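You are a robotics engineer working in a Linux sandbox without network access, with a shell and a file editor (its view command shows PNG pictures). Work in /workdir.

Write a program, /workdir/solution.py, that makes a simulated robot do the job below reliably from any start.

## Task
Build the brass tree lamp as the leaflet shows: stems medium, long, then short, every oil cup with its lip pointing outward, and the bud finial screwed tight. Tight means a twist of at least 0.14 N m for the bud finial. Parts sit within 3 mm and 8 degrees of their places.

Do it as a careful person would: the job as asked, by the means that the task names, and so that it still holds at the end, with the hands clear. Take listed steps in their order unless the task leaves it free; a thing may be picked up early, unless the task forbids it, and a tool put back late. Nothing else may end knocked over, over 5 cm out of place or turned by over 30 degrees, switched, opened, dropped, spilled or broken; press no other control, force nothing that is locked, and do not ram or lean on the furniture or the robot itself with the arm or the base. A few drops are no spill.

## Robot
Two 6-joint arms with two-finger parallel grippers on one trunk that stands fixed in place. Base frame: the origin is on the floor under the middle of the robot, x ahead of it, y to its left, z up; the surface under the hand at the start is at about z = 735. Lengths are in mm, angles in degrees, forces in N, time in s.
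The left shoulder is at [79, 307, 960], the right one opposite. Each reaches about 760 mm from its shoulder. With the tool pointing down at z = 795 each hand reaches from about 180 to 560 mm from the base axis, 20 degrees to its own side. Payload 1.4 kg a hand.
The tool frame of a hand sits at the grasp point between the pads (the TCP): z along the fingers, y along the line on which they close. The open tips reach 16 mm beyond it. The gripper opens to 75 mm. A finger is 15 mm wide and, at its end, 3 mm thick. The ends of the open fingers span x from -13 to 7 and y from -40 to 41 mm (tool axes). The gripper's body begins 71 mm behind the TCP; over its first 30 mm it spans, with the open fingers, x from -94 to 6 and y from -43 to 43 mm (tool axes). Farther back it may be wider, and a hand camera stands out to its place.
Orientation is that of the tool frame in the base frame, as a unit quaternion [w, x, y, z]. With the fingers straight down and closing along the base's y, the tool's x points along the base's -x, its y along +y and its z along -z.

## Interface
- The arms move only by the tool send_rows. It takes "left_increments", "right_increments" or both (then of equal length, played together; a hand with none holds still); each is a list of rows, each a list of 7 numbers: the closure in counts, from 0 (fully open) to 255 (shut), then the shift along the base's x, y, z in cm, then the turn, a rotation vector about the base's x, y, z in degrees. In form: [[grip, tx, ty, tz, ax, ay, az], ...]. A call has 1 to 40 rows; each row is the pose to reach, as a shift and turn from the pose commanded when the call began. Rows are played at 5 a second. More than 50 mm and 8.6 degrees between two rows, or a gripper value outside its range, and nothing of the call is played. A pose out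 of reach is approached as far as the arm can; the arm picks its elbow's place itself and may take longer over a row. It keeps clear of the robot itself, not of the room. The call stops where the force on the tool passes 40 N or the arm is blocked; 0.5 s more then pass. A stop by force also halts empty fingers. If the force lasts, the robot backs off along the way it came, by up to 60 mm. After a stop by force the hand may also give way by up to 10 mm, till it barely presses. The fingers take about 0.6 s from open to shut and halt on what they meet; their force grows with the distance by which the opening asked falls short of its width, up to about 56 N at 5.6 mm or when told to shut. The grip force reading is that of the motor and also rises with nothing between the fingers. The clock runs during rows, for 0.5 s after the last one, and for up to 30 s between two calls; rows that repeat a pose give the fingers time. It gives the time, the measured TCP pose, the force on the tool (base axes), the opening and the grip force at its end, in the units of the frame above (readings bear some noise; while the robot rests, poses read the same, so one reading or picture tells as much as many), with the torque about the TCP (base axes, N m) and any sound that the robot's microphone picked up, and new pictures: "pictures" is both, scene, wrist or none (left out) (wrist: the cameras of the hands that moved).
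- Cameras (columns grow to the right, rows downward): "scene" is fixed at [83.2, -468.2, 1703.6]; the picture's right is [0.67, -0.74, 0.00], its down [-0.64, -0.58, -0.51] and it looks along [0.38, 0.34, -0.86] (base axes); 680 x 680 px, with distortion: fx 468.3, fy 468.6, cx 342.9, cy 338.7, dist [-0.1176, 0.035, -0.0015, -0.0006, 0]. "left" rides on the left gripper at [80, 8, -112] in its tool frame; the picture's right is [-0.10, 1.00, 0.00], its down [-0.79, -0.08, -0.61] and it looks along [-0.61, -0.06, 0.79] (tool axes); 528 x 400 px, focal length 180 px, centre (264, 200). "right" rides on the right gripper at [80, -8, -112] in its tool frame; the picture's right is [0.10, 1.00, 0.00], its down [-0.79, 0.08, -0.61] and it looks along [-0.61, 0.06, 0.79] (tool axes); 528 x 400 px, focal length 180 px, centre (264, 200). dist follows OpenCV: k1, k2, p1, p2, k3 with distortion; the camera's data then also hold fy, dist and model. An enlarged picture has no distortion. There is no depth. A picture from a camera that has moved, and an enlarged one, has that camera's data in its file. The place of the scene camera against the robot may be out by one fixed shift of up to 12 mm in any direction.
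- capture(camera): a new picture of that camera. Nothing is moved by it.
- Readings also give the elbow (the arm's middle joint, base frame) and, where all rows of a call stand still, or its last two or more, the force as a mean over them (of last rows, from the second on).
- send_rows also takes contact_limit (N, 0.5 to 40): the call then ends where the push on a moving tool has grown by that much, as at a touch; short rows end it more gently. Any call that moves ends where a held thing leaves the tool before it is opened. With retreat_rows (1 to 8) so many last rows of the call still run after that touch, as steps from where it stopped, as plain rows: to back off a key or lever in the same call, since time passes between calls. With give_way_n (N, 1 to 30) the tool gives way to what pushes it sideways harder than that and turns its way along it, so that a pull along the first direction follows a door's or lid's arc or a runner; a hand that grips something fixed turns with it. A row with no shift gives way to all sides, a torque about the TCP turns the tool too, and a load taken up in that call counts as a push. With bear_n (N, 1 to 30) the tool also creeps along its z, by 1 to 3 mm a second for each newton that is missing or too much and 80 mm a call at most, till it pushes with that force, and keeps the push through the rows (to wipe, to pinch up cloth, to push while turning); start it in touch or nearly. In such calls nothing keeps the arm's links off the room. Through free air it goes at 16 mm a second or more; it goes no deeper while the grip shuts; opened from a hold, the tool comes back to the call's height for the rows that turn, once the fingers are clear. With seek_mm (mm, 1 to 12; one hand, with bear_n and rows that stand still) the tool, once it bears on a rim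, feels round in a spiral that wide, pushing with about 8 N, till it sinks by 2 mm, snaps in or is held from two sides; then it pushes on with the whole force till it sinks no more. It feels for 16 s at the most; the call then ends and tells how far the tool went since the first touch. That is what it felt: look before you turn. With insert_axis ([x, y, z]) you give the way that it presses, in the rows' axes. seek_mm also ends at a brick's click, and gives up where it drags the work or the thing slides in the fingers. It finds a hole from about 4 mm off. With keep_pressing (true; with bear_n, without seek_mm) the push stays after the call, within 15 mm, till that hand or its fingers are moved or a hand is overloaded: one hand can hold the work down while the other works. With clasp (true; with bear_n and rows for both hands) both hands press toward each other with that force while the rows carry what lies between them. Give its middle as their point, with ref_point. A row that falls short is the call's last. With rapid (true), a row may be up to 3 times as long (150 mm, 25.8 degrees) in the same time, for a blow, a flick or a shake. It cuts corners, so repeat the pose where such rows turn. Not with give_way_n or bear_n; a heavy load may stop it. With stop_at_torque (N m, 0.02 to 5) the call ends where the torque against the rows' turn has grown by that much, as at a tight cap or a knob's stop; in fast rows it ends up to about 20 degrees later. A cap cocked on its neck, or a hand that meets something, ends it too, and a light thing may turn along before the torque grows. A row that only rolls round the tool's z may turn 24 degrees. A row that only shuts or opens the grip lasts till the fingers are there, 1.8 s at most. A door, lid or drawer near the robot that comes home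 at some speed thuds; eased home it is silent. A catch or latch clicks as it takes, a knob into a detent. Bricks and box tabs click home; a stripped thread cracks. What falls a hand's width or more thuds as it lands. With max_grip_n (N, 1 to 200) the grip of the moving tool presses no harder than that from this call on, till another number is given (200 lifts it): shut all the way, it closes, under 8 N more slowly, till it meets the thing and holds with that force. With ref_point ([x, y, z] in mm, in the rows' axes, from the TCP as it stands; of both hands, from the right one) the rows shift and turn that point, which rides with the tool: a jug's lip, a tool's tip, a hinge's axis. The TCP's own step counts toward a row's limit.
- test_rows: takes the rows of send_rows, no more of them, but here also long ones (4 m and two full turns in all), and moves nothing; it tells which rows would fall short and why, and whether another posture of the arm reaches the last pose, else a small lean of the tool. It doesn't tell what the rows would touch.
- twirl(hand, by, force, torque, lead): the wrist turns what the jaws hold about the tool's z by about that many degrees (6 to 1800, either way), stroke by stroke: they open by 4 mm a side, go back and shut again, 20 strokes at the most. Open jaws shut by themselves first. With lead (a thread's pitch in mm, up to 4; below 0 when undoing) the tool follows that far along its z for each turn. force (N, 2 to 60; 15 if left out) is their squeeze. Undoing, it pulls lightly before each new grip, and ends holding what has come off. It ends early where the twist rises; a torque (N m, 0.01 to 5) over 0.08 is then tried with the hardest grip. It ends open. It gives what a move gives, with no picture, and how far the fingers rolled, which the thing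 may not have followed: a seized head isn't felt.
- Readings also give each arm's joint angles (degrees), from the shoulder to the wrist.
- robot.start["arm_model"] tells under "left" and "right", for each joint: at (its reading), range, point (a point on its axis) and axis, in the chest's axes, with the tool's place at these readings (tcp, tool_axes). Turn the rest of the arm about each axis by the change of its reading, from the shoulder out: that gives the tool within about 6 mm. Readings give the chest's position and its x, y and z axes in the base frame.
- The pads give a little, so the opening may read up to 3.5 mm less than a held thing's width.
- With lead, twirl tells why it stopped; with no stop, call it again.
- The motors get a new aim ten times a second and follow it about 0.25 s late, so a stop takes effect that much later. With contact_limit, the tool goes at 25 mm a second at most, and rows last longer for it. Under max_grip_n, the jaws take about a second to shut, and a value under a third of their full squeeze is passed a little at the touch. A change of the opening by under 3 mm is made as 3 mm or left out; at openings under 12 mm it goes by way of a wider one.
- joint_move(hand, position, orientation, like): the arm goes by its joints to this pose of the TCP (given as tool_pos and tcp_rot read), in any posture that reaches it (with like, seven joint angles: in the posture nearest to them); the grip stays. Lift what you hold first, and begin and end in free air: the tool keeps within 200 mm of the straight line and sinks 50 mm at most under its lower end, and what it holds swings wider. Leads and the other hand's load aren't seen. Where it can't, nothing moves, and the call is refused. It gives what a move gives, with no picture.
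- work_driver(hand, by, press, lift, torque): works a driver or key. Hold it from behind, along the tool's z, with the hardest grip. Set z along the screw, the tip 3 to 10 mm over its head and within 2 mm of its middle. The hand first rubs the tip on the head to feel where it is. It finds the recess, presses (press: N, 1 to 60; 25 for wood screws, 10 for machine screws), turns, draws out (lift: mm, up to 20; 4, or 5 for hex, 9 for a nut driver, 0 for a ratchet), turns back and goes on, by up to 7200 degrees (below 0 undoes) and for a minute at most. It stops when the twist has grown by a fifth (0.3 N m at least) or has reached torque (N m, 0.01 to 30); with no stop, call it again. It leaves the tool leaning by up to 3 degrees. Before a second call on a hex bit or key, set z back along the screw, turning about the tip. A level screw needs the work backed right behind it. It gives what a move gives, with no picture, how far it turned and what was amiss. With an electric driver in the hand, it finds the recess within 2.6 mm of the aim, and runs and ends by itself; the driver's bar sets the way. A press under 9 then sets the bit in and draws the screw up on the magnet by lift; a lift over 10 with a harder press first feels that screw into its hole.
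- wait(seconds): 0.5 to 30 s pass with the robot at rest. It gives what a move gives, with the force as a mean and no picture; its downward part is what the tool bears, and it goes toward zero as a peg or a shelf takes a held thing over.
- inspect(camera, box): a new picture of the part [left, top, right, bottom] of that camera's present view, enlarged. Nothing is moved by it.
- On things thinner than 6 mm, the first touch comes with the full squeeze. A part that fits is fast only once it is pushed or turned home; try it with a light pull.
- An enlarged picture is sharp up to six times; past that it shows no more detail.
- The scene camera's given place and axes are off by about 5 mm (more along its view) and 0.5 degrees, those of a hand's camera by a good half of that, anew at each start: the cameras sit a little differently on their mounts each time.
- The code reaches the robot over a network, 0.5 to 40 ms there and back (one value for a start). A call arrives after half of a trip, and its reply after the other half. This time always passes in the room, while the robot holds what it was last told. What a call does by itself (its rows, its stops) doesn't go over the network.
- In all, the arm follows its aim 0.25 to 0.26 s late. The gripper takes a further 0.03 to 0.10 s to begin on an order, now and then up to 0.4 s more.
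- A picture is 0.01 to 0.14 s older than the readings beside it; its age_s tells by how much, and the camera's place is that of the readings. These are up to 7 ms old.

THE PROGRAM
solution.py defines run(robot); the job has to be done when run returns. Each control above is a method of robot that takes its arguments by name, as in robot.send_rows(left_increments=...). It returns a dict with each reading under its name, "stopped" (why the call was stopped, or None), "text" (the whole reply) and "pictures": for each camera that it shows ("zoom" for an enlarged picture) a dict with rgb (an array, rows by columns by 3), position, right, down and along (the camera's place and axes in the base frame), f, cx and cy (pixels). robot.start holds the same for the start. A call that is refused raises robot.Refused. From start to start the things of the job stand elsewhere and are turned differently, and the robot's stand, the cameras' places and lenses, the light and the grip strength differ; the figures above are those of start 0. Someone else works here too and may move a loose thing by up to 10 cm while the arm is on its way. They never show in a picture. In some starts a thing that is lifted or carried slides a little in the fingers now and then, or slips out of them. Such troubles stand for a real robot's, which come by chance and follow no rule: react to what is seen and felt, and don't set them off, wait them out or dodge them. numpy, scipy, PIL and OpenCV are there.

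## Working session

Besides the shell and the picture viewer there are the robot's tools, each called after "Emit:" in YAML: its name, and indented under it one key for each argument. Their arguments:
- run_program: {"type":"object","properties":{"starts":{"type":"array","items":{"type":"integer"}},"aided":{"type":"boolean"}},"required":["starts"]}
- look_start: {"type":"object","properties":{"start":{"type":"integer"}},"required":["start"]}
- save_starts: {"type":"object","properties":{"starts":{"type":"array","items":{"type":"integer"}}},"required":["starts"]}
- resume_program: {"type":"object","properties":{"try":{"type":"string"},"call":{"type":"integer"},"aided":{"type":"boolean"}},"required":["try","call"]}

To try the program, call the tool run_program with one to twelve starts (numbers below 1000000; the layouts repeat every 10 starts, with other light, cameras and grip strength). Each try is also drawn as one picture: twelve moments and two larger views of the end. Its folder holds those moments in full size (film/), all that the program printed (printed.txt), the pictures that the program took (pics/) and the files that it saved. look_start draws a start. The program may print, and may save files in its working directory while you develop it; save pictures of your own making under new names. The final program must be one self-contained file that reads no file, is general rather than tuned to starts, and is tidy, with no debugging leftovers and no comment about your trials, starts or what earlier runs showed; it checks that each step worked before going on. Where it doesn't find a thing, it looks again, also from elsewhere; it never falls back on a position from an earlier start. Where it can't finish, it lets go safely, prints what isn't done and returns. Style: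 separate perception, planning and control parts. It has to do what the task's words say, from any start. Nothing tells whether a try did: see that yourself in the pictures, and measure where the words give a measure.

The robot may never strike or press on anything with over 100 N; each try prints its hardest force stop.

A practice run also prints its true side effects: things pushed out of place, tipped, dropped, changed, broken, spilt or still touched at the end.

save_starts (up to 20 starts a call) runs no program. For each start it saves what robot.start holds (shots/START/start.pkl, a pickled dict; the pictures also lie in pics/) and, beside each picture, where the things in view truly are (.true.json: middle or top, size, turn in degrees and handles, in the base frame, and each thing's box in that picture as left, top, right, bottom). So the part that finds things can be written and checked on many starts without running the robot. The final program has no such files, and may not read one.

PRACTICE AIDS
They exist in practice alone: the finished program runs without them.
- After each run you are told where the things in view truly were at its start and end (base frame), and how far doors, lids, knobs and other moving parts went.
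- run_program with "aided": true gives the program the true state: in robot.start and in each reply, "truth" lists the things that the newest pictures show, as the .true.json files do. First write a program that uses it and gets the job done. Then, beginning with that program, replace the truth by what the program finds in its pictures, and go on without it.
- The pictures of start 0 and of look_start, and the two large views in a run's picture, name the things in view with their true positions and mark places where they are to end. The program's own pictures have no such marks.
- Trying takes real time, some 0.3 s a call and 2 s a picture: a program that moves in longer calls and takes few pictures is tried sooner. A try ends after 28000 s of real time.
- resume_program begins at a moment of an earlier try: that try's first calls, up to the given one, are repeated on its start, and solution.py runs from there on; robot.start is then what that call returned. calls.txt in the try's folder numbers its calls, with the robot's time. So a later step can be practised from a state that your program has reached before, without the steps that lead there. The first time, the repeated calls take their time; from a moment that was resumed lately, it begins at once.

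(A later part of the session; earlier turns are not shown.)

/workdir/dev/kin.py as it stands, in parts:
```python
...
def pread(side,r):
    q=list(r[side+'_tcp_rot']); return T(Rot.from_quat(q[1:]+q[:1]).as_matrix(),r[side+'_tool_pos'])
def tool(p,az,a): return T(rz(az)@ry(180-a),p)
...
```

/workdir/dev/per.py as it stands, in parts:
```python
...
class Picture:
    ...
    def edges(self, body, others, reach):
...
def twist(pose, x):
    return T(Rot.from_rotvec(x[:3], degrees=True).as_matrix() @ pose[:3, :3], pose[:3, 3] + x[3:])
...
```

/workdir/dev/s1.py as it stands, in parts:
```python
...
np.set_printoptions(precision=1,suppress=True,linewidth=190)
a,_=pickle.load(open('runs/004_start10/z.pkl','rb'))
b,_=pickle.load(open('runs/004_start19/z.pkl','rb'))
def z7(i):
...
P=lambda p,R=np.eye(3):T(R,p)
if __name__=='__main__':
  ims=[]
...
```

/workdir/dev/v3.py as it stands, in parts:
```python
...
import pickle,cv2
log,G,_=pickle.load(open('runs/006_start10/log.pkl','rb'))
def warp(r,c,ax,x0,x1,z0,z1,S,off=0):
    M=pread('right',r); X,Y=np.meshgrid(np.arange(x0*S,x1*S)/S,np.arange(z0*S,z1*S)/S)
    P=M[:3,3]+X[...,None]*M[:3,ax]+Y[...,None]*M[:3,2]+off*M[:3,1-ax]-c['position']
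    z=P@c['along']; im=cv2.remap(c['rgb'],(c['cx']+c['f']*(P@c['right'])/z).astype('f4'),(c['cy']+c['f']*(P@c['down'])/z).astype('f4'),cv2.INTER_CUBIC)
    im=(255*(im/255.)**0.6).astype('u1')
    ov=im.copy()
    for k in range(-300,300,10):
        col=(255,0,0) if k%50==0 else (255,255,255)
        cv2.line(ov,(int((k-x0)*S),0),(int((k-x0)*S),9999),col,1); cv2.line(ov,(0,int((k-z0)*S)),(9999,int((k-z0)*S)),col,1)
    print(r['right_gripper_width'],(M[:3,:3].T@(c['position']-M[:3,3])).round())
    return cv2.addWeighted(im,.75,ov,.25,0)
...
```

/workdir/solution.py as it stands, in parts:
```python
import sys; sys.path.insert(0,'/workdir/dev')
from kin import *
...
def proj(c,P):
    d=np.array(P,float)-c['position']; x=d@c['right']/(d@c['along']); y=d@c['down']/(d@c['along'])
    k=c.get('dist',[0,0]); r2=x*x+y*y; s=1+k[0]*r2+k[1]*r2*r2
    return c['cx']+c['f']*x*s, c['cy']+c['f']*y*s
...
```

View /workdir/view/a.png

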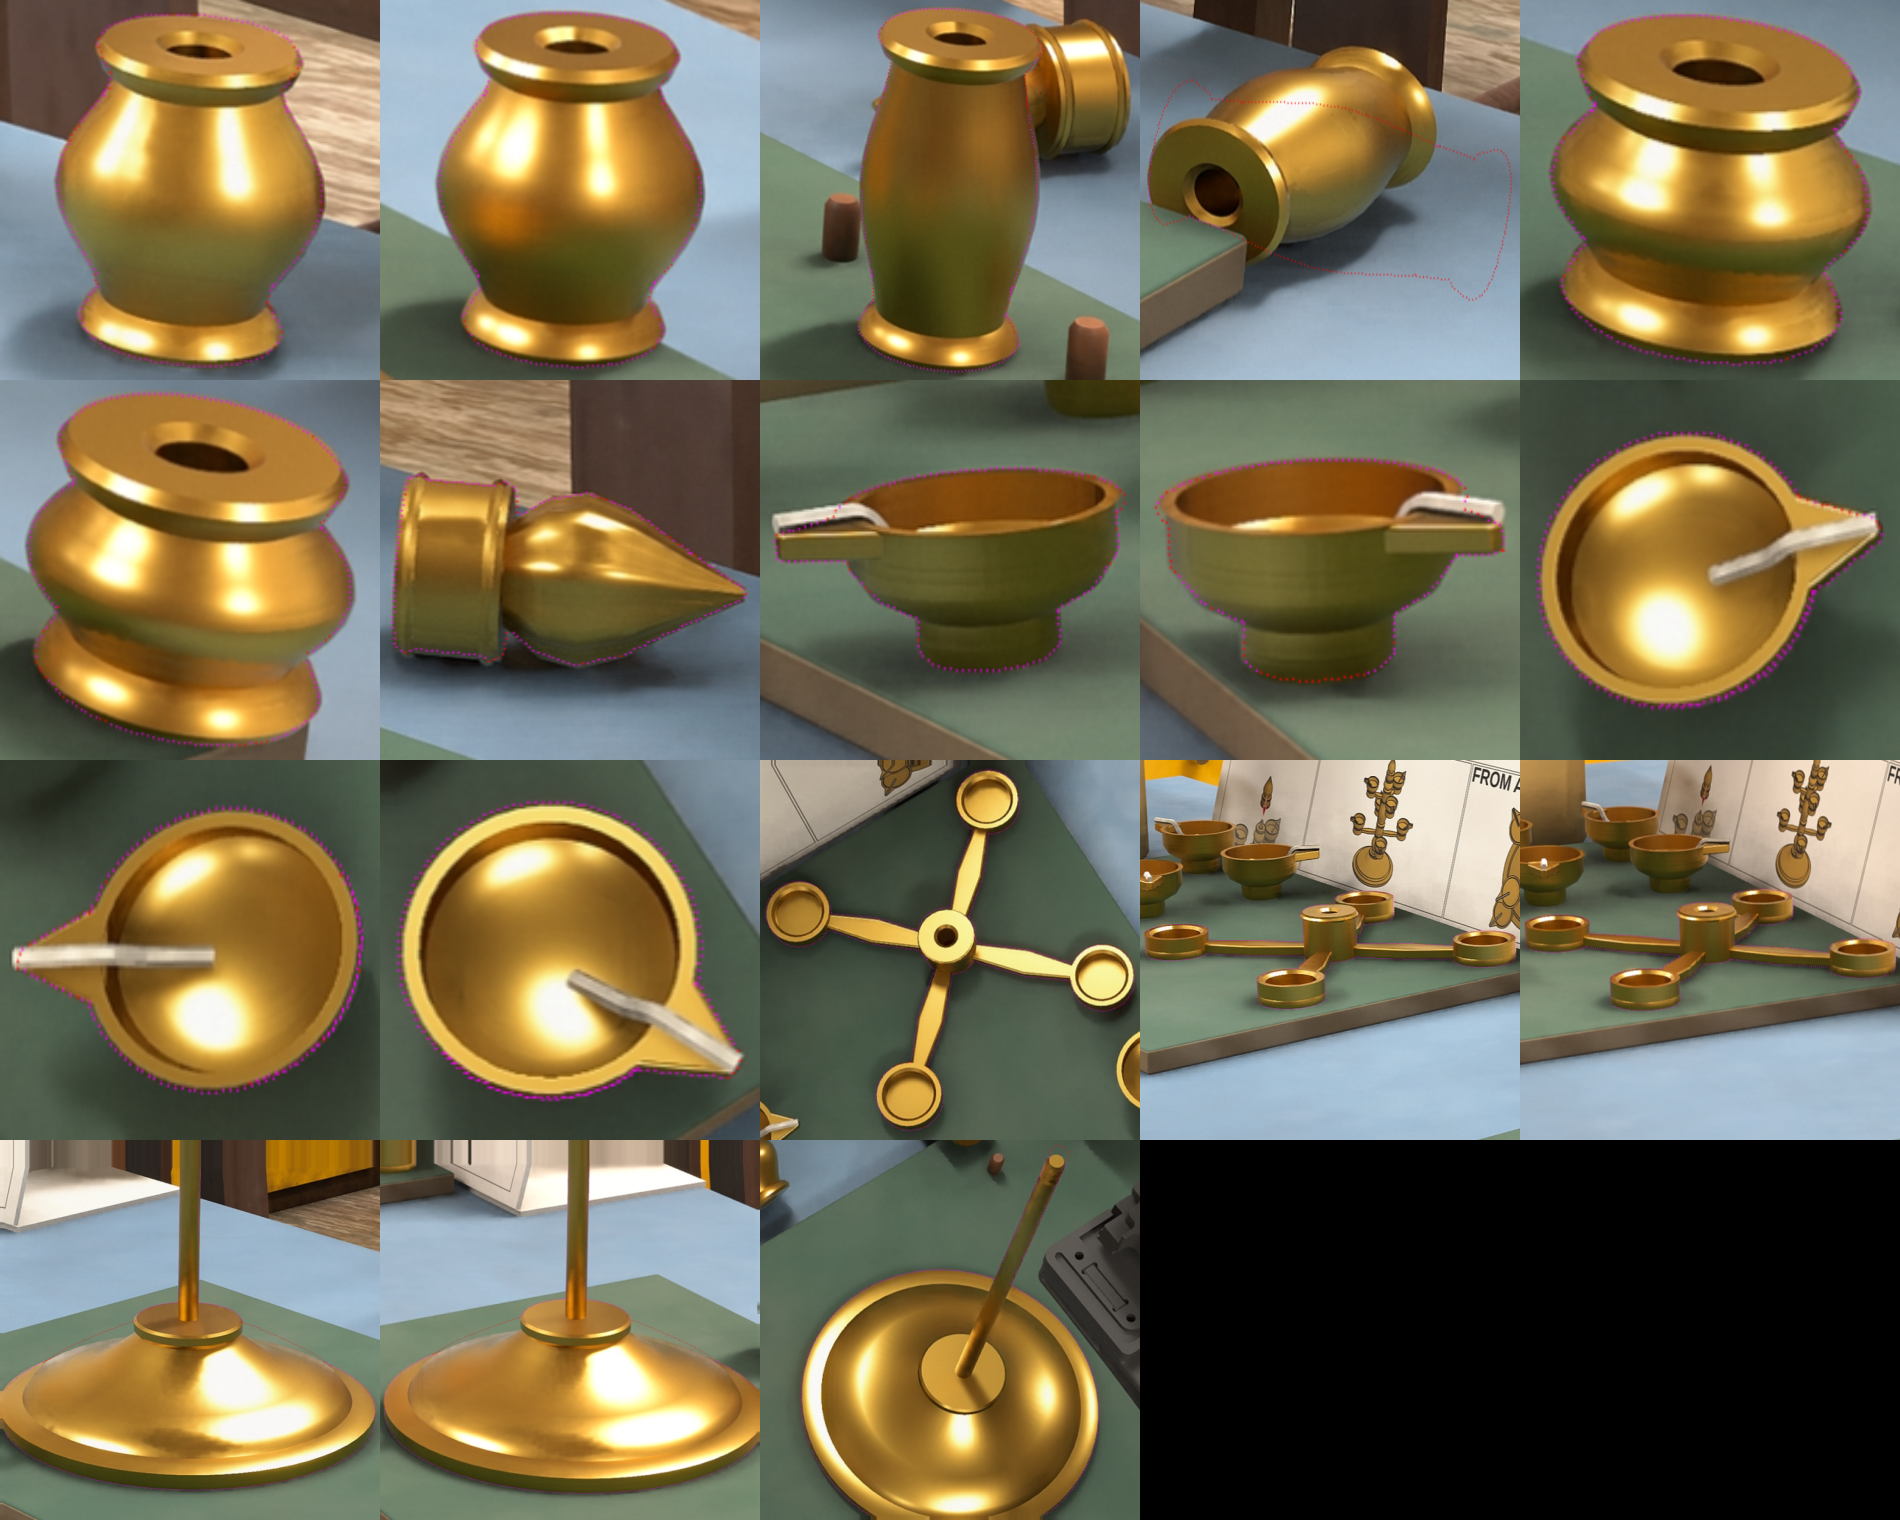

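```bash
cd /workdir
mkdir -p dev/src; cat > dev/src/a_geometry.py <<'EOF'
"""Builds the brass tree lamp.

The arm nearer to the lamp foot (the builder) fits every part. The other arm (the helper)
brings the parts that the builder cannot reach and lends its camera as a side view.
Lengths are in mm, angles in degrees; a pose is a 4 x 4 matrix in the base frame.
"""
import heapq
import itertools

import cv2
import numpy as np
from scipy.optimize import least_squares
from scipy.spatial import ConvexHull
from scipy.spatial.transform import Rotation

cv2.setNumThreads(1)

# ======================================================================================
# Geometry
# ======================================================================================

UP = np.array([0.0, 0.0, 1.0])


def shift(x, y=None, z=None):
    """Pose of a pure shift, given as one vector or three numbers (arrays give many poses)."""
    vector = np.asarray(x, float) if y is None else np.stack(np.broadcast_arrays(x, y, z), -1)
    pose = np.tile(np.eye(4), vector.shape[:-1] + (1, 1))
    pose[..., :3, 3] = vector
    return pose


def turn(axis, angle):
    """Pose of a pure turn about "x", "y" or "z" (an array of angles gives many poses)."""
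    i, j = {"x": (1, 2), "y": (2, 0), "z": (0, 1)}[axis]
    angle = np.radians(angle)
    pose = np.tile(np.eye(4), np.shape(angle) + (1, 1))
    pose[..., i, i] = pose[..., j, j] = np.cos(angle)
    pose[..., j, i] = np.sin(angle)
    pose[..., i, j] = -np.sin(angle)
    return pose


def make_pose(rotation, position):
    pose = shift(position)
    pose[:3, :3] = rotation
    return pose


def invert(pose):
    return np.linalg.inv(pose)


def apply(pose, points):
    return points @ np.swapaxes(pose[..., :3, :3], -1, -2) + pose[..., None, :3, 3]


def nudge(pose, twist):
    """The pose turned about its own origin by twist[:3] and shifted by twist[3:]."""
    rotation = Rotation.from_rotvec(twist[:3], degrees=True).as_matrix()
    return make_pose(rotation @ pose[:3, :3], pose[:3, 3] + twist[3:])


def twist_between(start, end):
    """The twist that nudges start onto end."""
    rotation = Rotation.from_matrix(end[:3, :3] @ start[:3, :3].T)
    return np.r_[rotation.as_rotvec(degrees=True), end[:3, 3] - start[:3, 3]]


def norm(vector):
    return np.linalg.norm(vector, axis=-1)


def wrap(angle, period=360.0):
    return (angle + period / 2) % period - period / 2


def bearing(vector):
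    return np.degrees(np.arctan2(vector[..., 1], vector[..., 0]))


def heading(angle):
    return turn("z", angle)[..., :3, 0]


def angle_between(a, b):
    return np.degrees(np.arctan2(norm(np.cross(a, b)), np.sum(a * b, -1)))


def tilt_of(pose):
    return angle_between(pose[..., :3, 2], UP)


def aligned(pose, axis):
    """The pose turned the shortest way till its z lies along the axis."""
    normal = np.cross(pose[:3, 2], axis)
    angle = angle_between(pose[:3, 2], axis)
    return nudge(pose, np.r_[normal / max(norm(normal), 1e-9) * angle, 0, 0, 0])


def tool_attitude(azimuth, pitch):
    """Fingers leaning by pitch from straight down toward the azimuth, closing level."""
    return turn("z", azimuth) @ turn("y", 180.0 - np.asarray(pitch))


def ring(radius, height, count=48):
    return radius * heading(np.arange(count) * 360.0 / count) + height * UP


def box(xs, ys, zs):
    return np.array(list(itertools.product(xs, ys, zs)), float)


def lathe(profile, count=48):
    """Convex pieces of the solid that a (radius, height) profile sweeps round z."""
    runs = [list(profile[:2])]
    for radius, height in profile[2:]:
        (r0, h0), (r1, h1) = runs[-1][-2:]
        if (r1 - r0) * (height - h1) < (h1 - h0) * (radius - r1):
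            runs.append([(r1, h1)])
        runs[-1].append((radius, height))
    return [np.vstack([ring(r, h, count) for r, h in run]) for run in runs]


def strip(stations, low, high):
    """Flat convex piece along x, from (x, half width) stations."""
    return np.vstack([box([x], [-half, half], [low, high]) for x, half in stations])


def thinned(points, spacing):
    return points[np.unique(np.round(points / spacing), axis=0, return_index=True)[1]]


class Convex:
    """A convex solid, for distances, lines of sight and points spread over its surface."""

    def __init__(self, corners):
        self.corners = corners
        self.hull = ConvexHull(corners)
        self.planes = thinned(self.hull.equations, np.array([0.01, 0.01, 0.01, 0.1]))
        self.low, self.high = corners.min(0), corners.max(0)

    def distance(self, points):
        """A lower bound of the distance from outside; negative inside."""
        return (points @ self.planes[:, :3].T + self.planes[:, 3]).max(-1)

    def hides(self, origin, points, margin=0.0):
        """Which of the points have the solid between them and the origin."""
        rate = (points - origin) @ self.planes[:, :3].T
        room = margin - self.planes[:, 3] - self.planes[:, :3] @ origin
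        reach = room / np.where(np.abs(rate) < 1e-9, 1e-9, rate)
        enters = np.where(rate < 0, reach, 0).max(1)
        leaves = np.where(rate >= 0, reach, 1).min(1)
        return enters < np.minimum(leaves, 1)

    def surface(self, spacing):
        points = []
        for a, b, c in self.corners[self.hull.simplices]:
            count = int(max(norm(a - b), norm(b - c), norm(c - a)) / spacing) + 2
            u, v = np.triu_indices(count)
            points.append(a + np.outer(count - 1 - v, b - a) / (count - 1) + np.outer(u, c - a) / (count - 1))
        return thinned(np.vstack([self.corners] + points), spacing)


EOF
cat > dev/src/b_models.py <<'EOF'
# ======================================================================================
# Models of the kit and of the robot
# ======================================================================================

TABLE_Z = 735.0
BOARD_Z = 747.0
WORK_BOARD = (230.0, 390.0)
PARTS_BOARD = (230.0, 350.0)
PEGS = [(85, 160), (85, -30), (85, -95), (85, -160)]
COLLAR_HEIGHT = 39.0
ROD_HEIGHT = 233.0
SOCKET_FLOOR = 3.0
SOCKET_RIM = 11.0


class Kind:
    """One kind of part. Its frame has the origin in the middle of its underside, z up.

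    core: the round convex pieces that the fingers may touch; extras: those they may not.
    folds: its symmetry about z (0 for round). tilts: the ways in which it comes to rest.
    """

    def __init__(self, name, core, grip_height, grip_width, tilts, extras=(), folds=0,
                 reversible=False, reach=0.0):
        self.name, self.pieces, self.tilts = name, core + list(extras), tilts
        self.grip_height, self.grip_width = grip_height, grip_width
        self.folds, self.reversible, self.reach = folds, reversible, reach
        self.corners = np.vstack(self.pieces)
        self.height = self.corners[:, 2].max()
        self.middle = np.array([0.0, 0.0, self.height / 2])
        self.radius = norm(self.corners - self.middle).max()
        self.points = self._surface(self.pieces)
        self.extra_points = self._surface(extras) if extras else np.zeros((0, 3))

    @staticmethod
    def _surface(pieces):
        coarse = [Convex(piece[::3] if len(piece) >= 96 else piece) for piece in pieces]
        return thinned(np.vstack([solid.surface(5.0) for solid in coarse]), 5.0)


def stem_kind(name, height, half_profile):
    half = [(13.4, 0), (14.3, 1.2), (12.9, 4), (11.6, 4.5)] + half_profile
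    profile = half + [(r, height - h) for r, h in half[-2::-1]]
    return Kind(name, lathe(profile), height / 2, 2 * half[-1][0], (0, 90), reversible=True)


def crown_kind(name, arms, reach):
    hub = lathe([(13.5, 0), (13.5, 21.3), (14.6, 22.4), (13.5, 24)])
    socket = lathe([(15.5, 0), (15.5, SOCKET_RIM)])[0] + [reach, 0, 0]
    arm = strip([(12, 3.8), (reach / 2, 6.1), (reach - 13, 3.2)], 0.8, 5.6)
    extras = [apply(turn("z", k * 360.0 / arms), piece) for k in range(arms) for piece in (arm, socket)]
    return Kind(name, hub, 19.0, 27.0, (0,), extras, folds=arms, reach=reach)


MEDIUM = stem_kind("medium stem", 44, [(12.8, 9), (15.4, 13), (17.5, 17), (18.4, 19.8), (18.6, 22)])
LONG = stem_kind("long stem", 60, [(12.6, 12), (13.9, 18), (15.2, 24), (15.7, 30)])
SHORT = stem_kind("short stem", 28, [(12.6, 7.5), (14.5, 10), (15.9, 12), (16.3, 14)])
LOWER_CROWN = crown_kind("four-armed crown", 4, 80.0)
UPPER_CROWN = crown_kind("three-armed crown", 3, 56.0)
CUP = Kind("oil cup",
           lathe([(9.9, 0), (10.9, 1), (10.9, 7.5), (17.2, 11.4), (20.6, 16.3), (20.6, 22.5), (21.4, 24)]),
           20.0, 41.0, (0, 56, 160), [strip([(19, 8), (32.5, 1.3)], 20.6, 24)], folds=1)
FINIAL = Kind("bud finial",
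              lathe([(13.2, 0), (13.9, 1.5), (13.2, 2.8), (13.2, 13), (13.9, 14.3), (13.2, 16), (8, 16.1),
                     (11.6, 21), (13.3, 27), (11.2, 34), (5.7, 43), (0.5, 52)]),
              11.0, 27.0, (0, 90, 120))
FOOT = Kind("lamp foot",
            lathe([(73, 0), (73, 4.4), (65, 9.4), (58, 15), (48, 20), (36, 25), (26, 31), (19, 35.5),
                   (20.5, 36.5), (20.5, COLLAR_HEIGHT), (3.8, COLLAR_HEIGHT + 0.01),
                   (3.8, ROD_HEIGHT - 1), (2.9, ROD_HEIGHT)], 96),
            0.0, 0.0, (0,))
KIT = {LOWER_CROWN: 1, UPPER_CROWN: 1, CUP: 7, MEDIUM: 1, LONG: 1, SHORT: 1, FINIAL: 1}
STACK = [MEDIUM, LOWER_CROWN, LONG, UPPER_CROWN, SHORT, FINIAL]
CROWN_YAW = {LOWER_CROWN: 45.0, UPPER_CROWN: 0.0}

MAX_OPENING = 75.0
UPPER_ARM, FOREARM, WRIST_LINK, FOREARM_BEND = 264.0, 252.24, 74.0, 13.76
WRIST_TO_TCP = np.array([44.0, 0.0, 166.3])
JOINT_LOW = np.array([-140.0, -88.0, 22.0, -88.0, -88.0, -118.0])
JOINT_HIGH = np.array([140.0, 118.0, 172.0, 88.0, 88.0, 118.0])


def finger_pieces(*openings):
    """The fingers in the tool frame; with two openings, all that they sweep in between."""
    tip, knee = box((-5, 7), (0, 2), [16]), box((-35, 7), (0, 6.5), [-13])
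    root = np.vstack([box((-80, 7), (2, 25), [-52]), box((-94, 7), (2, 25), [-64])])
    return [np.vstack([(piece + [0, opening / 2, 0]) * [1, side, 1] for opening in openings])
            for side in (1, -1) for piece in (np.vstack([tip, knee]), np.vstack([knee, root]))]


HAND_PIECES = [box((-94, 8), (-44, 44), (-95, -64)),
               np.vstack([ring(32, z, 12) + [-44, 0, 0] for z in (-90, -200)]),
               box((-92, -70), (-22, 22), (-112, -90))]
CAMERA_PIECES = [box((-15, 80), (-6, 6), (-130, -118)),
                 np.vstack([box([x], (-14, 14), [z]) for x, z in ((76, -122), (92, -103), (107, -118), (91, -137))])]
WRIST_PIECES = [box((-100, 30), (-35, 35), (-45, 34)), box((-38, 38), (-38, 38), (-112, -40))]
FOREARM_PIECES = [box((-50, 36), (-38, 38), (-FOREARM, 0))]


def link_poses(joints):
    """Poses of forearm, wrist and tool in the shoulder's frame."""
    q = np.moveaxis(np.asarray(joints, float), -1, 0)
    elbow = turn("z", q[0]) @ shift(20, 0, 0) @ turn("y", q[1]) @ shift(0, 0, UPPER_ARM)
    forearm = elbow @ turn("y", q[2] - FOREARM_BEND) @ shift(0, 0, FOREARM)
    wrist = forearm @ turn("y", q[3] + FOREARM_BEND) @ shift(0, 0, WRIST_LINK)
    return forearm, wrist, wrist @ turn("x", q[4]) @ turn("z", q[5]) @ shift(WRIST_TO_TCP)


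def solve_joints(tool):
    """Elbow-up joints for tool poses in the shoulder's frame; NaN where out of reach."""
    wrist = tool[..., :3, 3] - tool[..., :3, :3] @ WRIST_TO_TCP
    yaw = bearing(wrist)
    axes = turn("z", -yaw) @ tool
    pitch = np.arctan2(axes[..., 0, 2], axes[..., 2, 2]) % (2 * np.pi)
    out = norm(wrist[..., :2]) - 20 - WRIST_LINK * np.sin(pitch)
    high = wrist[..., 2] - WRIST_LINK * np.cos(pitch)
    cosine = (out ** 2 + high ** 2 - UPPER_ARM ** 2 - FOREARM ** 2) / (2 * UPPER_ARM * FOREARM)
    bend = np.arccos(np.where(np.abs(cosine) <= 1, cosine, np.nan))
    lean = np.arctan2(out, high) - np.arctan2(FOREARM * np.sin(bend), UPPER_ARM + FOREARM * cosine)
    elbow = bend + np.radians(FOREARM_BEND)
    rest = [lean, elbow, pitch - lean - elbow, -np.arcsin(axes[..., 1, 2].clip(-1, 1)),
            np.arctan2(axes[..., 1, 0], axes[..., 1, 1])]
    return np.stack([yaw, *np.degrees(rest)], -1)


class ArmModel:
    """Kinematics of one arm, with the errors that lie between its readings and the truth."""

    ERROR_SPREAD = np.array([0.6] * 3 + [10.0] * 3 + [2.0] * 6 + [0.3] * 3 + [1.5] * 3)

    def __init__(self, shoulder, mount):
        self.shoulder, self.mount = shift(shoulder), mount
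        self.sightings = []
        self.errors = np.zeros(18)
        self._use(self.errors)

    def _use(self, errors):
        self.base = nudge(self.shoulder, errors[:6])
        self.offsets = errors[6:12]
        self.flange = nudge(np.eye(4), errors[12:])

    def read_joints(self, read_pose):
        return solve_joints(invert(self.shoulder) @ read_pose)

    def read_pose(self, joints):
        return self.shoulder @ link_poses(joints)[2]

    def links(self, joints):
        forearm, wrist, tool = link_poses(joints + self.offsets)
        return self.base @ forearm, self.base @ wrist, self.base @ tool @ self.flange

    def tool(self, joints):
        return self.links(joints)[2]

    def joints_for(self, tool):
        return solve_joints(invert(self.base) @ tool @ invert(self.flange)) - self.offsets

    @staticmethod
    def leeway(joints):
        """Degrees left to the nearest joint limit; negative where out of reach."""
        return np.nan_to_num(np.minimum(joints - JOINT_LOW, JOINT_HIGH - joints).min(-1), nan=-90.0)

    def learn(self, joints, camera, covariance):
        """Takes in one measured camera pose and fits the errors to all of them."""
        covariance = covariance + np.diag([0.12] * 3 + [0.7] * 3) ** 2
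        self.sightings.append((joints, camera, np.linalg.cholesky(np.linalg.inv(covariance)).T))
        all_joints = np.array([sighting[0] for sighting in self.sightings])

        def misfit(scaled):
            self._use(scaled * self.ERROR_SPREAD)
            cameras = self.tool(all_joints) @ self.mount
            return np.concatenate([scaled] + [weight @ twist_between(expected, seen) for expected, (_, seen, weight)
                                              in zip(cameras, self.sightings)])

        fit = least_squares(misfit, self.errors / self.ERROR_SPREAD, loss="soft_l1", f_scale=3.0, max_nfev=8)
        self.errors = fit.x * self.ERROR_SPREAD
        self._use(self.errors)


EOF
cat > dev/src/c_vision.py <<'EOF'
# ======================================================================================
# Perception: fitting outlines of known shapes to pictures
# ======================================================================================

FIXED = (0.0,) * 6


class Body:
    """Something with an uncertain pose. spread: its doubt in degrees about, and mm along, x, y, z."""

    def __init__(self, pieces, pose, spread=FIXED, colour="brass", kind=None):
        self.pieces, self.pose, self.spread = pieces, pose, spread
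        self.colour, self.kind = colour, kind
        self.covariance = None
        self.match = 0.0

    @classmethod
    def of(cls, kind, pose, spread=FIXED):
        return cls(kind.pieces, pose, spread, kind=kind)

    @property
    def middle(self):
        return self.pose[:3, :3] @ self.kind.middle + self.pose[:3, 3]

    @property
    def points(self):
        return apply(self.pose, self.kind.points)


def colour_map(rgb, colour):
    """How much each pixel looks like brass, like a green board or like the dark gripper."""
    r, g, b = np.moveaxis(cv2.GaussianBlur(rgb, (0, 0), 0.7).astype(np.float32), 2, 0)
    if colour == "green":
        return np.clip((g - (r + b) / 2) / (g + 8) / 0.2, -0.5, 1.5)
    if colour == "dark":
        return np.clip(2.6 - np.log(np.maximum(g, b) + 10) / 2, 0, 1) * 2
    yellow = np.clip(((np.minimum(1.15 * r, g) - b) / (g + 8) - 0.14) / 0.4, 0, 1)
    glare = np.clip((np.minimum(r, g + 10) - 220) / 30, 0, 1)
    return np.maximum(yellow, glare)


class Picture:
    """A pinhole picture. eye: the Body that holds its camera's pose; screens: the gripper, in the camera's frame."""

    def __init__(self, rgb, focal, centre, eye, screens=()):
        self.rgb, self.focal, self.centre = rgb, focal, np.asarray(centre, float)
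        self.eye, self.screens = eye, screens
        self.size = np.array(rgb.shape[1::-1])
        self._maps = {}

    def map(self, colour):
        if colour not in self._maps:
            self._maps[colour] = colour_map(self.rgb, colour)
        return self._maps[colour]

    def local(self, points):
        return (points - self.eye.pose[:3, 3]) @ self.eye.pose[:3, :3]

    def project(self, points):
        local = self.local(points)
        return self.centre + self.focal * local[..., :2] / np.maximum(local[..., 2:], 1.0), local[..., 2]

    def on_plane(self, pixels, z):
        """Where the rays through the pixels meet the level plane at z."""
        pixels = np.asarray(pixels, float)
        rays = np.concatenate([(pixels - self.centre) / self.focal, np.ones_like(pixels[..., :1])], -1)
        rays, origin = rays @ self.eye.pose[:3, :3].T, self.eye.pose[:3, 3]
        return origin + rays * (z - origin[2]) / np.minimum(rays[..., 2:], -1e-3)

    def pixels_per_mm(self, point):
        return self.focal / max(self.local(point)[2], 20.0)

    def shows(self, points):
        pixels, depth = self.project(points)
        seen = (depth > 15) & ((pixels > 3) & (pixels < self.size - 4)).all(-1)
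        local = self.local(points)
        for screen in self.screens:
            seen &= ~screen.hides(np.zeros(3), local, margin=0.8)
        return seen

    @staticmethod
    def sample(image, pixels):
        grid = pixels.astype(np.float32).reshape(len(pixels), -1, 2)
        return cv2.remap(image, grid, None, cv2.INTER_LINEAR, borderMode=cv2.BORDER_REPLICATE)

    def hulls(self, body):
        """For each convex piece: the points, pixels and depths of its outline's corners."""
        for piece in body.pieces:
            points = apply(body.pose, piece)
            pixels, depth = self.project(points)
            if depth.min() > 10 and (pixels.max(0) > 0).all() and (pixels.min(0) < self.size).all():
                order = cv2.convexHull(pixels.astype(np.float32), returnPoints=False)[:, 0]
                yield points[order], pixels[order], depth[order]

    def mask(self, bodies):
        mask = np.zeros(self.rgb.shape[:2], np.uint8)
        for body in bodies:
            for _, pixels, _ in self.hulls(body):
                cv2.fillConvexPoly(mask, np.round(pixels * 16).astype(np.int32), 1, shift=4)
        return mask

    def outline(self, body, clutter=None, step=3.0):
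        """Points, pixels and outward normals along the visible outline, where it is clear of the clutter mask."""
        rows = [np.zeros((0, 7))]
        mask = np.zeros(self.rgb.shape[:2], np.uint8) if clutter is None else clutter.copy()
        for points, pixels, depth in self.hulls(body):
            cv2.fillConvexPoly(mask, np.round(pixels * 16).astype(np.int32), 1, shift=4)
            sides = np.roll(pixels, -1, 0) - pixels
            lengths = norm(sides) + 1e-9
            ends = np.cumsum(lengths)
            along = np.arange(step / 2, ends[-1], step)
            i = np.searchsorted(ends, along)
            j = (i + 1) % len(pixels)
            share = 1 - (ends[i] - along) / lengths[i]
            blend = (share * depth[i] / (share * depth[i] + (1 - share) * depth[j]))[:, None]
            rows.append(np.hstack([points[i] * (1 - blend) + points[j] * blend,
                                   pixels[i] + share[:, None] * sides[i],
                                   sides[i][:, ::-1] * [1, -1] / lengths[i, None]]))
        rows = np.vstack(rows)
        rows = rows[((rows[:, 3:5] > 3) & (rows[:, 3:5] < self.size - 4)).all(1)]
        u, v = np.round(rows[:, 3:5] + 2 * rows[:, 5:]).astype(int).T
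        rows = rows[mask[v, u] == 0]
        rows = rows[self.shows(rows[:, :3])]
        return rows[:, :3], rows[:, 3:5], rows[:, 5:]

    def edge_offsets(self, colour, pixels, normals, reach):
        """How far along each normal the colour ends, and how clear that edge is (0 to 1)."""
        steps = np.arange(-int(reach) - 2, int(reach) + 3)
        profile = self.sample(self.map(colour), pixels[:, None] + steps[:, None] * normals[:, None])
        drop = profile[:, :-4] - profile[:, 4:]
        best = np.argmax(drop * (1 - 0.6 * (steps[2:-2] / (reach + 1)) ** 2), 1)
        clarity = np.clip((drop[np.arange(len(best)), best] - 0.12) / 0.3, 0, 1)
        offsets = steps[2:-2][best].astype(float)
        half = 1.5 if self.focal < 250 else 2.5
        for _ in range(2):
            steps = offsets[:, None] + np.linspace(-half, half, 7)
            rgb = self.sample(self.rgb, pixels[:, None] + steps[..., None] * normals[:, None]).astype(np.float32)
            contrast = rgb[:, :1] - rgb[:, -1:]
            inside = (((rgb - rgb[:, -1:]) * contrast).sum(2) / ((contrast ** 2).sum(2) + 1)).clip(0, 1)
            offsets += ((inside.sum(1) - 0.5) / 6 - 0.5) * 2 * half
        return offsets, clarity


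def edge_equations(picture, body, clutter, reach):
    """Measured edge offsets of a body, with their rates of change under twists of body and camera."""
    points, pixels, normals = picture.outline(body, clutter)
    if len(points) == 0:
        return None
    offsets, clarity = picture.edge_offsets(body.colour, pixels, normals, reach)
    rate = np.c_[picture.focal * normals, -((pixels - picture.centre) * normals).sum(1)]
    rate = rate / picture.local(points)[:, 2:] @ picture.eye.pose[:3, :3].T
    rates = [np.c_[np.radians(np.cross(points - item.pose[:3, 3], rate)), rate] for item in (body, picture.eye)]
    return offsets, clarity, rates[0], -rates[1]


def fit(pictures, bodies, reaches, clutter=()):
    """Moves the bodies and cameras, within their spreads, till the outlines lie on the edges.

    reaches: how far to look for edges in each round, in pixels. Each body's match becomes
    the share of its visible outline that then lies on an edge.
    """
    items = list(dict.fromkeys([*bodies, *(picture.eye for picture in pictures)]))
    slots = {item: slice(6 * i, 6 * i + 6) for i, item in enumerate(items)}
    priors = [item.pose for item in items]
    stiffness = np.maximum(np.concatenate([item.spread for item in items]), 1e-3) ** -2.0
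    still = {picture: picture.mask(clutter) for picture in pictures}
    for body in bodies:
        body.match = 0.0
    for reach in reaches:
        blocks = []
        for picture, (index, body) in itertools.product(pictures, enumerate(bodies)):
            others = [other for other in bodies if other is not body and other.colour == "brass"]
            found = edge_equations(picture, body, still[picture] | picture.mask(others), reach)
            if found is not None:
                rates = np.zeros((len(found[0]), len(stiffness)))
                rates[:, slots[body]], rates[:, slots[picture.eye]] = found[2:]
                blocks.append((found[0], found[1], rates, np.full(len(rates), index)))
        if not blocks:
            return
        offsets, clarity, rates, owners = (np.concatenate(column) for column in zip(*blocks))
        drift = np.concatenate([twist_between(prior, item.pose) for prior, item in zip(priors, items)])
        scale, change = max(0.7, reach / 4), np.zeros(len(stiffness))
        for _ in range(5):
            weights = clarity / (scale ** 2 + (offsets - rates @ change) ** 2) / 4
            information = rates.T @ (rates * weights[:, None]) + np.diag(stiffness)
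            change = np.linalg.solve(information, rates.T @ (weights * offsets) - stiffness * drift)
        for item in items:
            item.pose = nudge(item.pose, change[slots[item]])
    on_edge = (clarity > 0.3) * np.clip(2.2 - np.abs(offsets - rates @ change), 0, 1)
    covariance = np.linalg.inv(information)
    for item in items:
        item.covariance = covariance[slots[item], slots[item]]
    for index, body in enumerate(bodies):
        body.match = on_edge[owners == index].sum() / (np.sum(owners == index) + 5)


def image_shift(picture, body, radius, clutter=()):
    """The shift across the view, up to radius mm, that best lays the body's outline on the picture's edges."""
    points, pixels, normals = picture.outline(body, picture.mask(clutter))
    if len(points) < 10:
        return np.zeros(3)
    scale = picture.pixels_per_mm(points.mean(0))
    step = max(1.0, radius * scale / 16)
    pixels, normals = pixels[::len(pixels) // 150 + 1], normals[::len(pixels) // 150 + 1]
    image = cv2.GaussianBlur(picture.map(body.colour), (0, 0), step * 0.6)
    shifts = box(np.arange(-16, 17), np.arange(-16, 17), [0])[:, :2] * step
    inner, outer = (picture.sample(image, shifts[:, None] + pixels + side * step * normals) for side in (-1, 1))
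    score = (inner - outer).mean(1) * (1 - 0.25 * (norm(shifts) / (radius * scale + 1)) ** 2)
    return picture.eye.pose[:3, :2] @ shifts[np.argmax(score)] / scale


def track(picture, body, radius, clutter=()):
    """Fits one body that is known to within radius mm."""
    body.pose = shift(image_shift(picture, body, radius, clutter)) @ body.pose
    fit([picture], [body], (12, 8, 6, 4, 3, 3), clutter)


def board_body(size, pose, spread=FIXED):
    return Body([box((-size[0] / 2, size[0] / 2), (-size[1] / 2, size[1] / 2), [0])], pose, spread, "green")


def find_board(picture, size, near_y):
    """Looks for a green board of that size in the table's half round near_y; gives its rough pose."""
    cell = 4.0
    xs, ys = np.arange(150, 850, cell), np.arange(near_y - 450, near_y + 450, cell)
    ground = box(xs, ys, [BOARD_Z])
    pixels = picture.project(ground)[0].reshape(len(xs), len(ys), 2)
    green = picture.sample(picture.map("green"), pixels)
    seen = picture.shows(ground).reshape(green.shape)
    brass = picture.sample(picture.map("brass"), pixels) > 0.6
    evidence = (np.clip((green - 0.6) * 4, -1, 1) * (seen & ~brass)).astype(np.float32)
    half = int(max(size) / 2 / cell) + 12
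    offsets = box(np.arange(-half, half + 1), np.arange(-half, half + 1), [0]) * cell
    evidence = cv2.copyMakeBorder(evidence, half, half, half, half, cv2.BORDER_CONSTANT, value=0)
    best = (-np.inf,)
    for yaw in np.arange(-21, 22, 3.0):
        outside = (np.abs(apply(turn("z", -yaw), offsets)[:, :2]) - np.divide(size, 2)).max(1)
        template = np.select([outside < 0, outside < 25], [1, -1], 0).reshape(2 * half + 1, -1)
        _, score, _, (j, i) = cv2.minMaxLoc(cv2.matchTemplate(evidence, template.astype(np.float32), cv2.TM_CCORR))
        best = max(best, (score * cell ** 2 / np.prod(size), xs[i], ys[j], yaw))
    score, x, y, yaw = best
    return shift(x, y, BOARD_Z) @ turn("z", yaw) if score > 0.35 else None


def resting_attitudes(kind):
    """All the attitudes in which to look for a part of this kind."""
    for tilt in kind.tilts:
        span = 180 if kind.reversible else 360
        for azimuth in np.arange(0, span, 22.5) if tilt else [0]:
            step = 45 if tilt else 10 if kind.reach else 20
            for roll in np.arange(0, 360 / kind.folds, step) if kind.folds else [0]:
                yield turn("z", azimuth) @ turn("y", tilt) @ turn("z", roll)


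def resting_spread(pose):
    return (0.3, 0.3, 10, 8, 8, 2.5) if tilt_of(pose) < 12 else (10, 10, 10, 8, 8, 5)


def blob_guesses(picture, blob, kinds, support):
    """Likely parts in a blob of brass pixels, as (score, Body), the best first."""
    rows, columns = np.nonzero(blob)
    centre = np.array([columns.mean(), rows.mean()])
    spot = picture.on_plane(centre, BOARD_Z + 8)
    scale = picture.pixels_per_mm(spot)
    area, zoom = len(rows) / scale ** 2, min(1.0, 0.9 / scale)
    guesses = []
    for kind in kinds:
        if area < (1400 if kind.reach else 300):
            continue
        half = int((kind.radius * 1.4 + 8) * scale * zoom)
        slack = int(max(np.ptp(columns), np.ptp(rows)) * zoom / 2)
        corner = centre * zoom - half - slack
        brass = cv2.warpAffine(blob.astype(np.float32), np.c_[np.eye(2) * zoom, -corner], (2 * (half + slack),) * 2)
        canvas = Picture(np.zeros((2 * half, 2 * half), np.uint8), picture.focal * zoom,
                         (picture.centre - centre) * zoom + half, picture.eye)
        rim = np.ones((2 * int(4 * scale * zoom) + 1,) * 2, np.uint8)
        for attitude in resting_attitudes(kind):
            middle = attitude[:3, :3] @ kind.middle
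            height = support(spot) + middle[2] - (kind.corners @ attitude[2, :3]).min()
            body = Body.of(kind, shift(picture.on_plane(centre, height) - middle) @ attitude, resting_spread(attitude))
            mask = canvas.mask([body])
            inside, around = (cv2.matchTemplate(brass, template.astype(np.float32), cv2.TM_CCORR)
                              for template in (mask, cv2.dilate(mask, rim) - mask))
            _, score, _, place = cv2.minMaxLoc(inside / (mask.sum() + around + 1))
            pixel = centre + (np.array(place) - slack) / zoom
            body.pose = shift(picture.on_plane(pixel, height) - middle) @ attitude
            guesses.append((score, body))
    return sorted(guesses, key=lambda guess: -guess[0])


def brass_share(pictures, body):
    """The share of the body's visible bulk that looks like brass."""
    inner = body.middle + (body.points - body.middle) * (1.0 if body.kind.reach else 0.7)
    values = []
    for picture in pictures:
        points = inner[picture.shows(inner)]
        if len(points):
            values.extend(picture.sample(picture.map("brass"), picture.project(points)[0])[:, 0] > 0.4)
    return np.mean(values) if values else 0.0


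def explain_blob(pictures, picture, blob, kinds, known, support):
    """The part that best explains a blob in all the pictures, or None."""
    tried = []
    for score, body in blob_guesses(picture, blob, kinds, support):
        alike = sum(other.kind is body.kind and abs(tilt_of(other.pose) - tilt_of(body.pose)) < 25 for other in tried)
        if score < 0.5 or len(tried) >= 10 or (len(tried) >= 4 and max(other.match for other in tried) > 0.85):
            break
        if alike < (1 if tilt_of(body.pose) < 1 and not body.kind.folds else 4 if body.kind is CUP else 2):
            fit(pictures, [body], (10, 7, 5, 4, 3, 2), known)
            body.match *= min(1.0, brass_share(pictures, body) / 0.85)
            tried.append(body)
    best = max(tried, key=lambda body: body.match, default=None)
    return best if best is not None and best.match > 0.55 else None


def find_parts(pictures, wanted, known, ignored, support, zone):
    """Finds loose parts. wanted: how many of each kind at most; known: brass that is accounted for;
    ignored: Bodies whose pixels do not count; support(point): the height of the surface there;
    zone: the Convex that parts may lie in."""
    found = []
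    for picture in pictures:
        brass = ((picture.map("brass") > 0.45) & (picture.mask(ignored) == 0)).astype(np.uint8)
        brass = cv2.morphologyEx(brass, cv2.MORPH_CLOSE, np.ones((5, 5), np.uint8))
        for _ in range(4):
            explained = cv2.dilate(picture.mask(known + found), np.ones((9, 9), np.uint8))
            left = cv2.morphologyEx(brass & (1 - explained), cv2.MORPH_OPEN, np.ones((3, 3), np.uint8))
            count, labels, stats, centres = cv2.connectedComponentsWithStats(left)
            news = []
            for label in range(1, count):
                spot = picture.on_plane(centres[label], BOARD_Z + 8)
                area = stats[label, cv2.CC_STAT_AREA] / picture.pixels_per_mm(spot) ** 2
                if zone.distance(spot) < 0 and 300 < area < 25000:
                    kinds = [kind for kind, number in wanted.items() if number > 0]
                    body = explain_blob(pictures, picture, labels == label, kinds, known + found, support)
                    if body is None or any(norm(body.middle - other.middle) < 18 for other in found + news):
                        brass[labels == label] = 0
                    else:
                        news.append(body)
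            found += news
            if not news:
                break
    found.sort(key=lambda body: -body.match)
    return [body for kind, number in wanted.items() for body in [b for b in found if b.kind is kind][:number]]


EOF
cat > dev/build.py <<'EOF'
import glob,sys,os,re
final='--final' in sys.argv
out=''
for f in sorted(glob.glob('/workdir/dev/src/*.py')):
    if final and 'debug' in f: continue
    for l in open(f):
        if final and l.rstrip().endswith('#dbg'): continue
        out+=l
out=out.rstrip()+'\n'
open('/workdir/dev/sol.py','w').write(out)
extra=[a for a in sys.argv[1:] if a.endswith('.py')]
for e in extra: out+='\n'+open(e).read()
open('/workdir/solution.py','w').write(out)
EOF
python3 dev/build.py; cat > dev/s2.py <<'EOF'
import sys,time; sys.path.insert(0,'/workdir/dev')
t=time.time()
from sol import *
print('import',time.time()-t,[(k.name,len(k.points),len(k.pieces)) for k in list(KIT)+[FOOT]])
import pickle,json
np.set_printoptions(precision=2,suppress=True,linewidth=170)
def cam_pose(c): return make_pose(Rotation.from_matrix(np.array([c['right'],c['down'],c['along']]).T).as_matrix(),c['position'])
def pread(side,r):
    q=list(r[side+'_tcp_rot']); return make_pose(Rotation.from_quat(q[1:]+q[:1]).as_matrix(),r[side+'_tool_pos'])
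def draw(p,bodies,clutter=()):
    im=p.rgb.copy()
    for b in bodies:
        pts,uv,n=p.outline(b,p.mask([o for o in [*bodies,*clutter] if o is not b and o.colour=='brass']))
        if not len(pts): continue
        off,w=p.edge_offsets(b.colour,uv,n,3)
        for (u,v),o,ww in zip(uv,off,w): im[int(round(v)),int(round(u))]=(255,0,255) if abs(o)<1.5 and ww>.3 else (255,0,0)
    return im
def grid(ims,n,name='view/a.png'):
    h=max(i.shape[0] for i in ims); w=max(i.shape[1] for i in ims)
    ims=[np.pad(i,((0,h-i.shape[0]),(0,w-i.shape[1]),(0,0))) for i in ims]; ims+=[ims[0]*0]*(-len(ims)%n)
    cv2.imwrite(name,np.vstack([np.hstack(ims[i:i+n]) for i in range(0,len(ims),n)])[...,::-1])
if __name__=='__main__':
    log,G,_=pickle.load(open('runs/006_start10/log.pkl','rb')); ims=[]
    for r,c in [G[2],G[8],G[14]]:
        M=pread('right',r); eye=Body([],invert(M)@cam_pose(c),[.3,.3,.3,3,3,3]); e0=eye.pose
        p=Picture(c['rgb'],c['f'],(c['cx'],c['cy']),eye); b=Body(finger_pieces(r['right_gripper_width']),np.eye(4),colour='dark')
        fit([p],[b],(12,8,5,3,3)); print(twist_between(e0,eye.pose),b.match); ims.append(cv2.resize(draw(p,[b]),None,fx=1.25,fy=1.25))
    a,_=pickle.load(open('runs/004_start10/z.pkl','rb')); b,_=pickle.load(open('runs/004_start19/z.pkl','rb'))
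    for c,k,P in [(a[13][2],FOOT,shift(478,-260,747)),(b[13][2],FOOT,shift(478,-260,747)),(a[7][2],UPPER_CROWN,shift(428,-476,747)@turn('z',78)@shift(-14,0,0))]:
        p=Picture(c['rgb'],c['f'],(c['cx'],c['cy']),Body([],cam_pose(c))); bd=Body.of(k,P,[1,1,5,6,6,6]); track(p,bd,20); print(bd.match,twist_between(P,bd.pose)); ims.append(draw(p,[bd])[100:600,:660])
    grid(ims,3)
EOF
python3 dev/s2.py
```

```text
import 0.7278876304626465 [('four-armed crown', 859, 10), ('three-armed crown', 587, 8), ('oil cup', 276, 4), ('medium stem', 342, 5), ('long stem', 374, 5), ('short stem', 254, 5), ('bud finial', 241, 5), ('lamp foot', 2645, 6)]
[-0.3  -0.8   0.43 -3.26  0.65  2.31] 0.4520312994288196
[-0.1  -0.59 -0.16 -4.69 -0.45  4.49] 0.38003912067035345
[-0.43 -0.4   0.01 -0.16 -0.86 -1.21] 0.43526978352157025
0.7437783848169344 [ 0.78  0.14  1.14 -0.99 13.19  4.18]
0.7463633108557446 [ 0.63 -0.03  1.55  6.58 -0.28  1.82]
0.8321583473811629 [ 0.31  0.61  0.89 -2.6   9.76  4.54]
```

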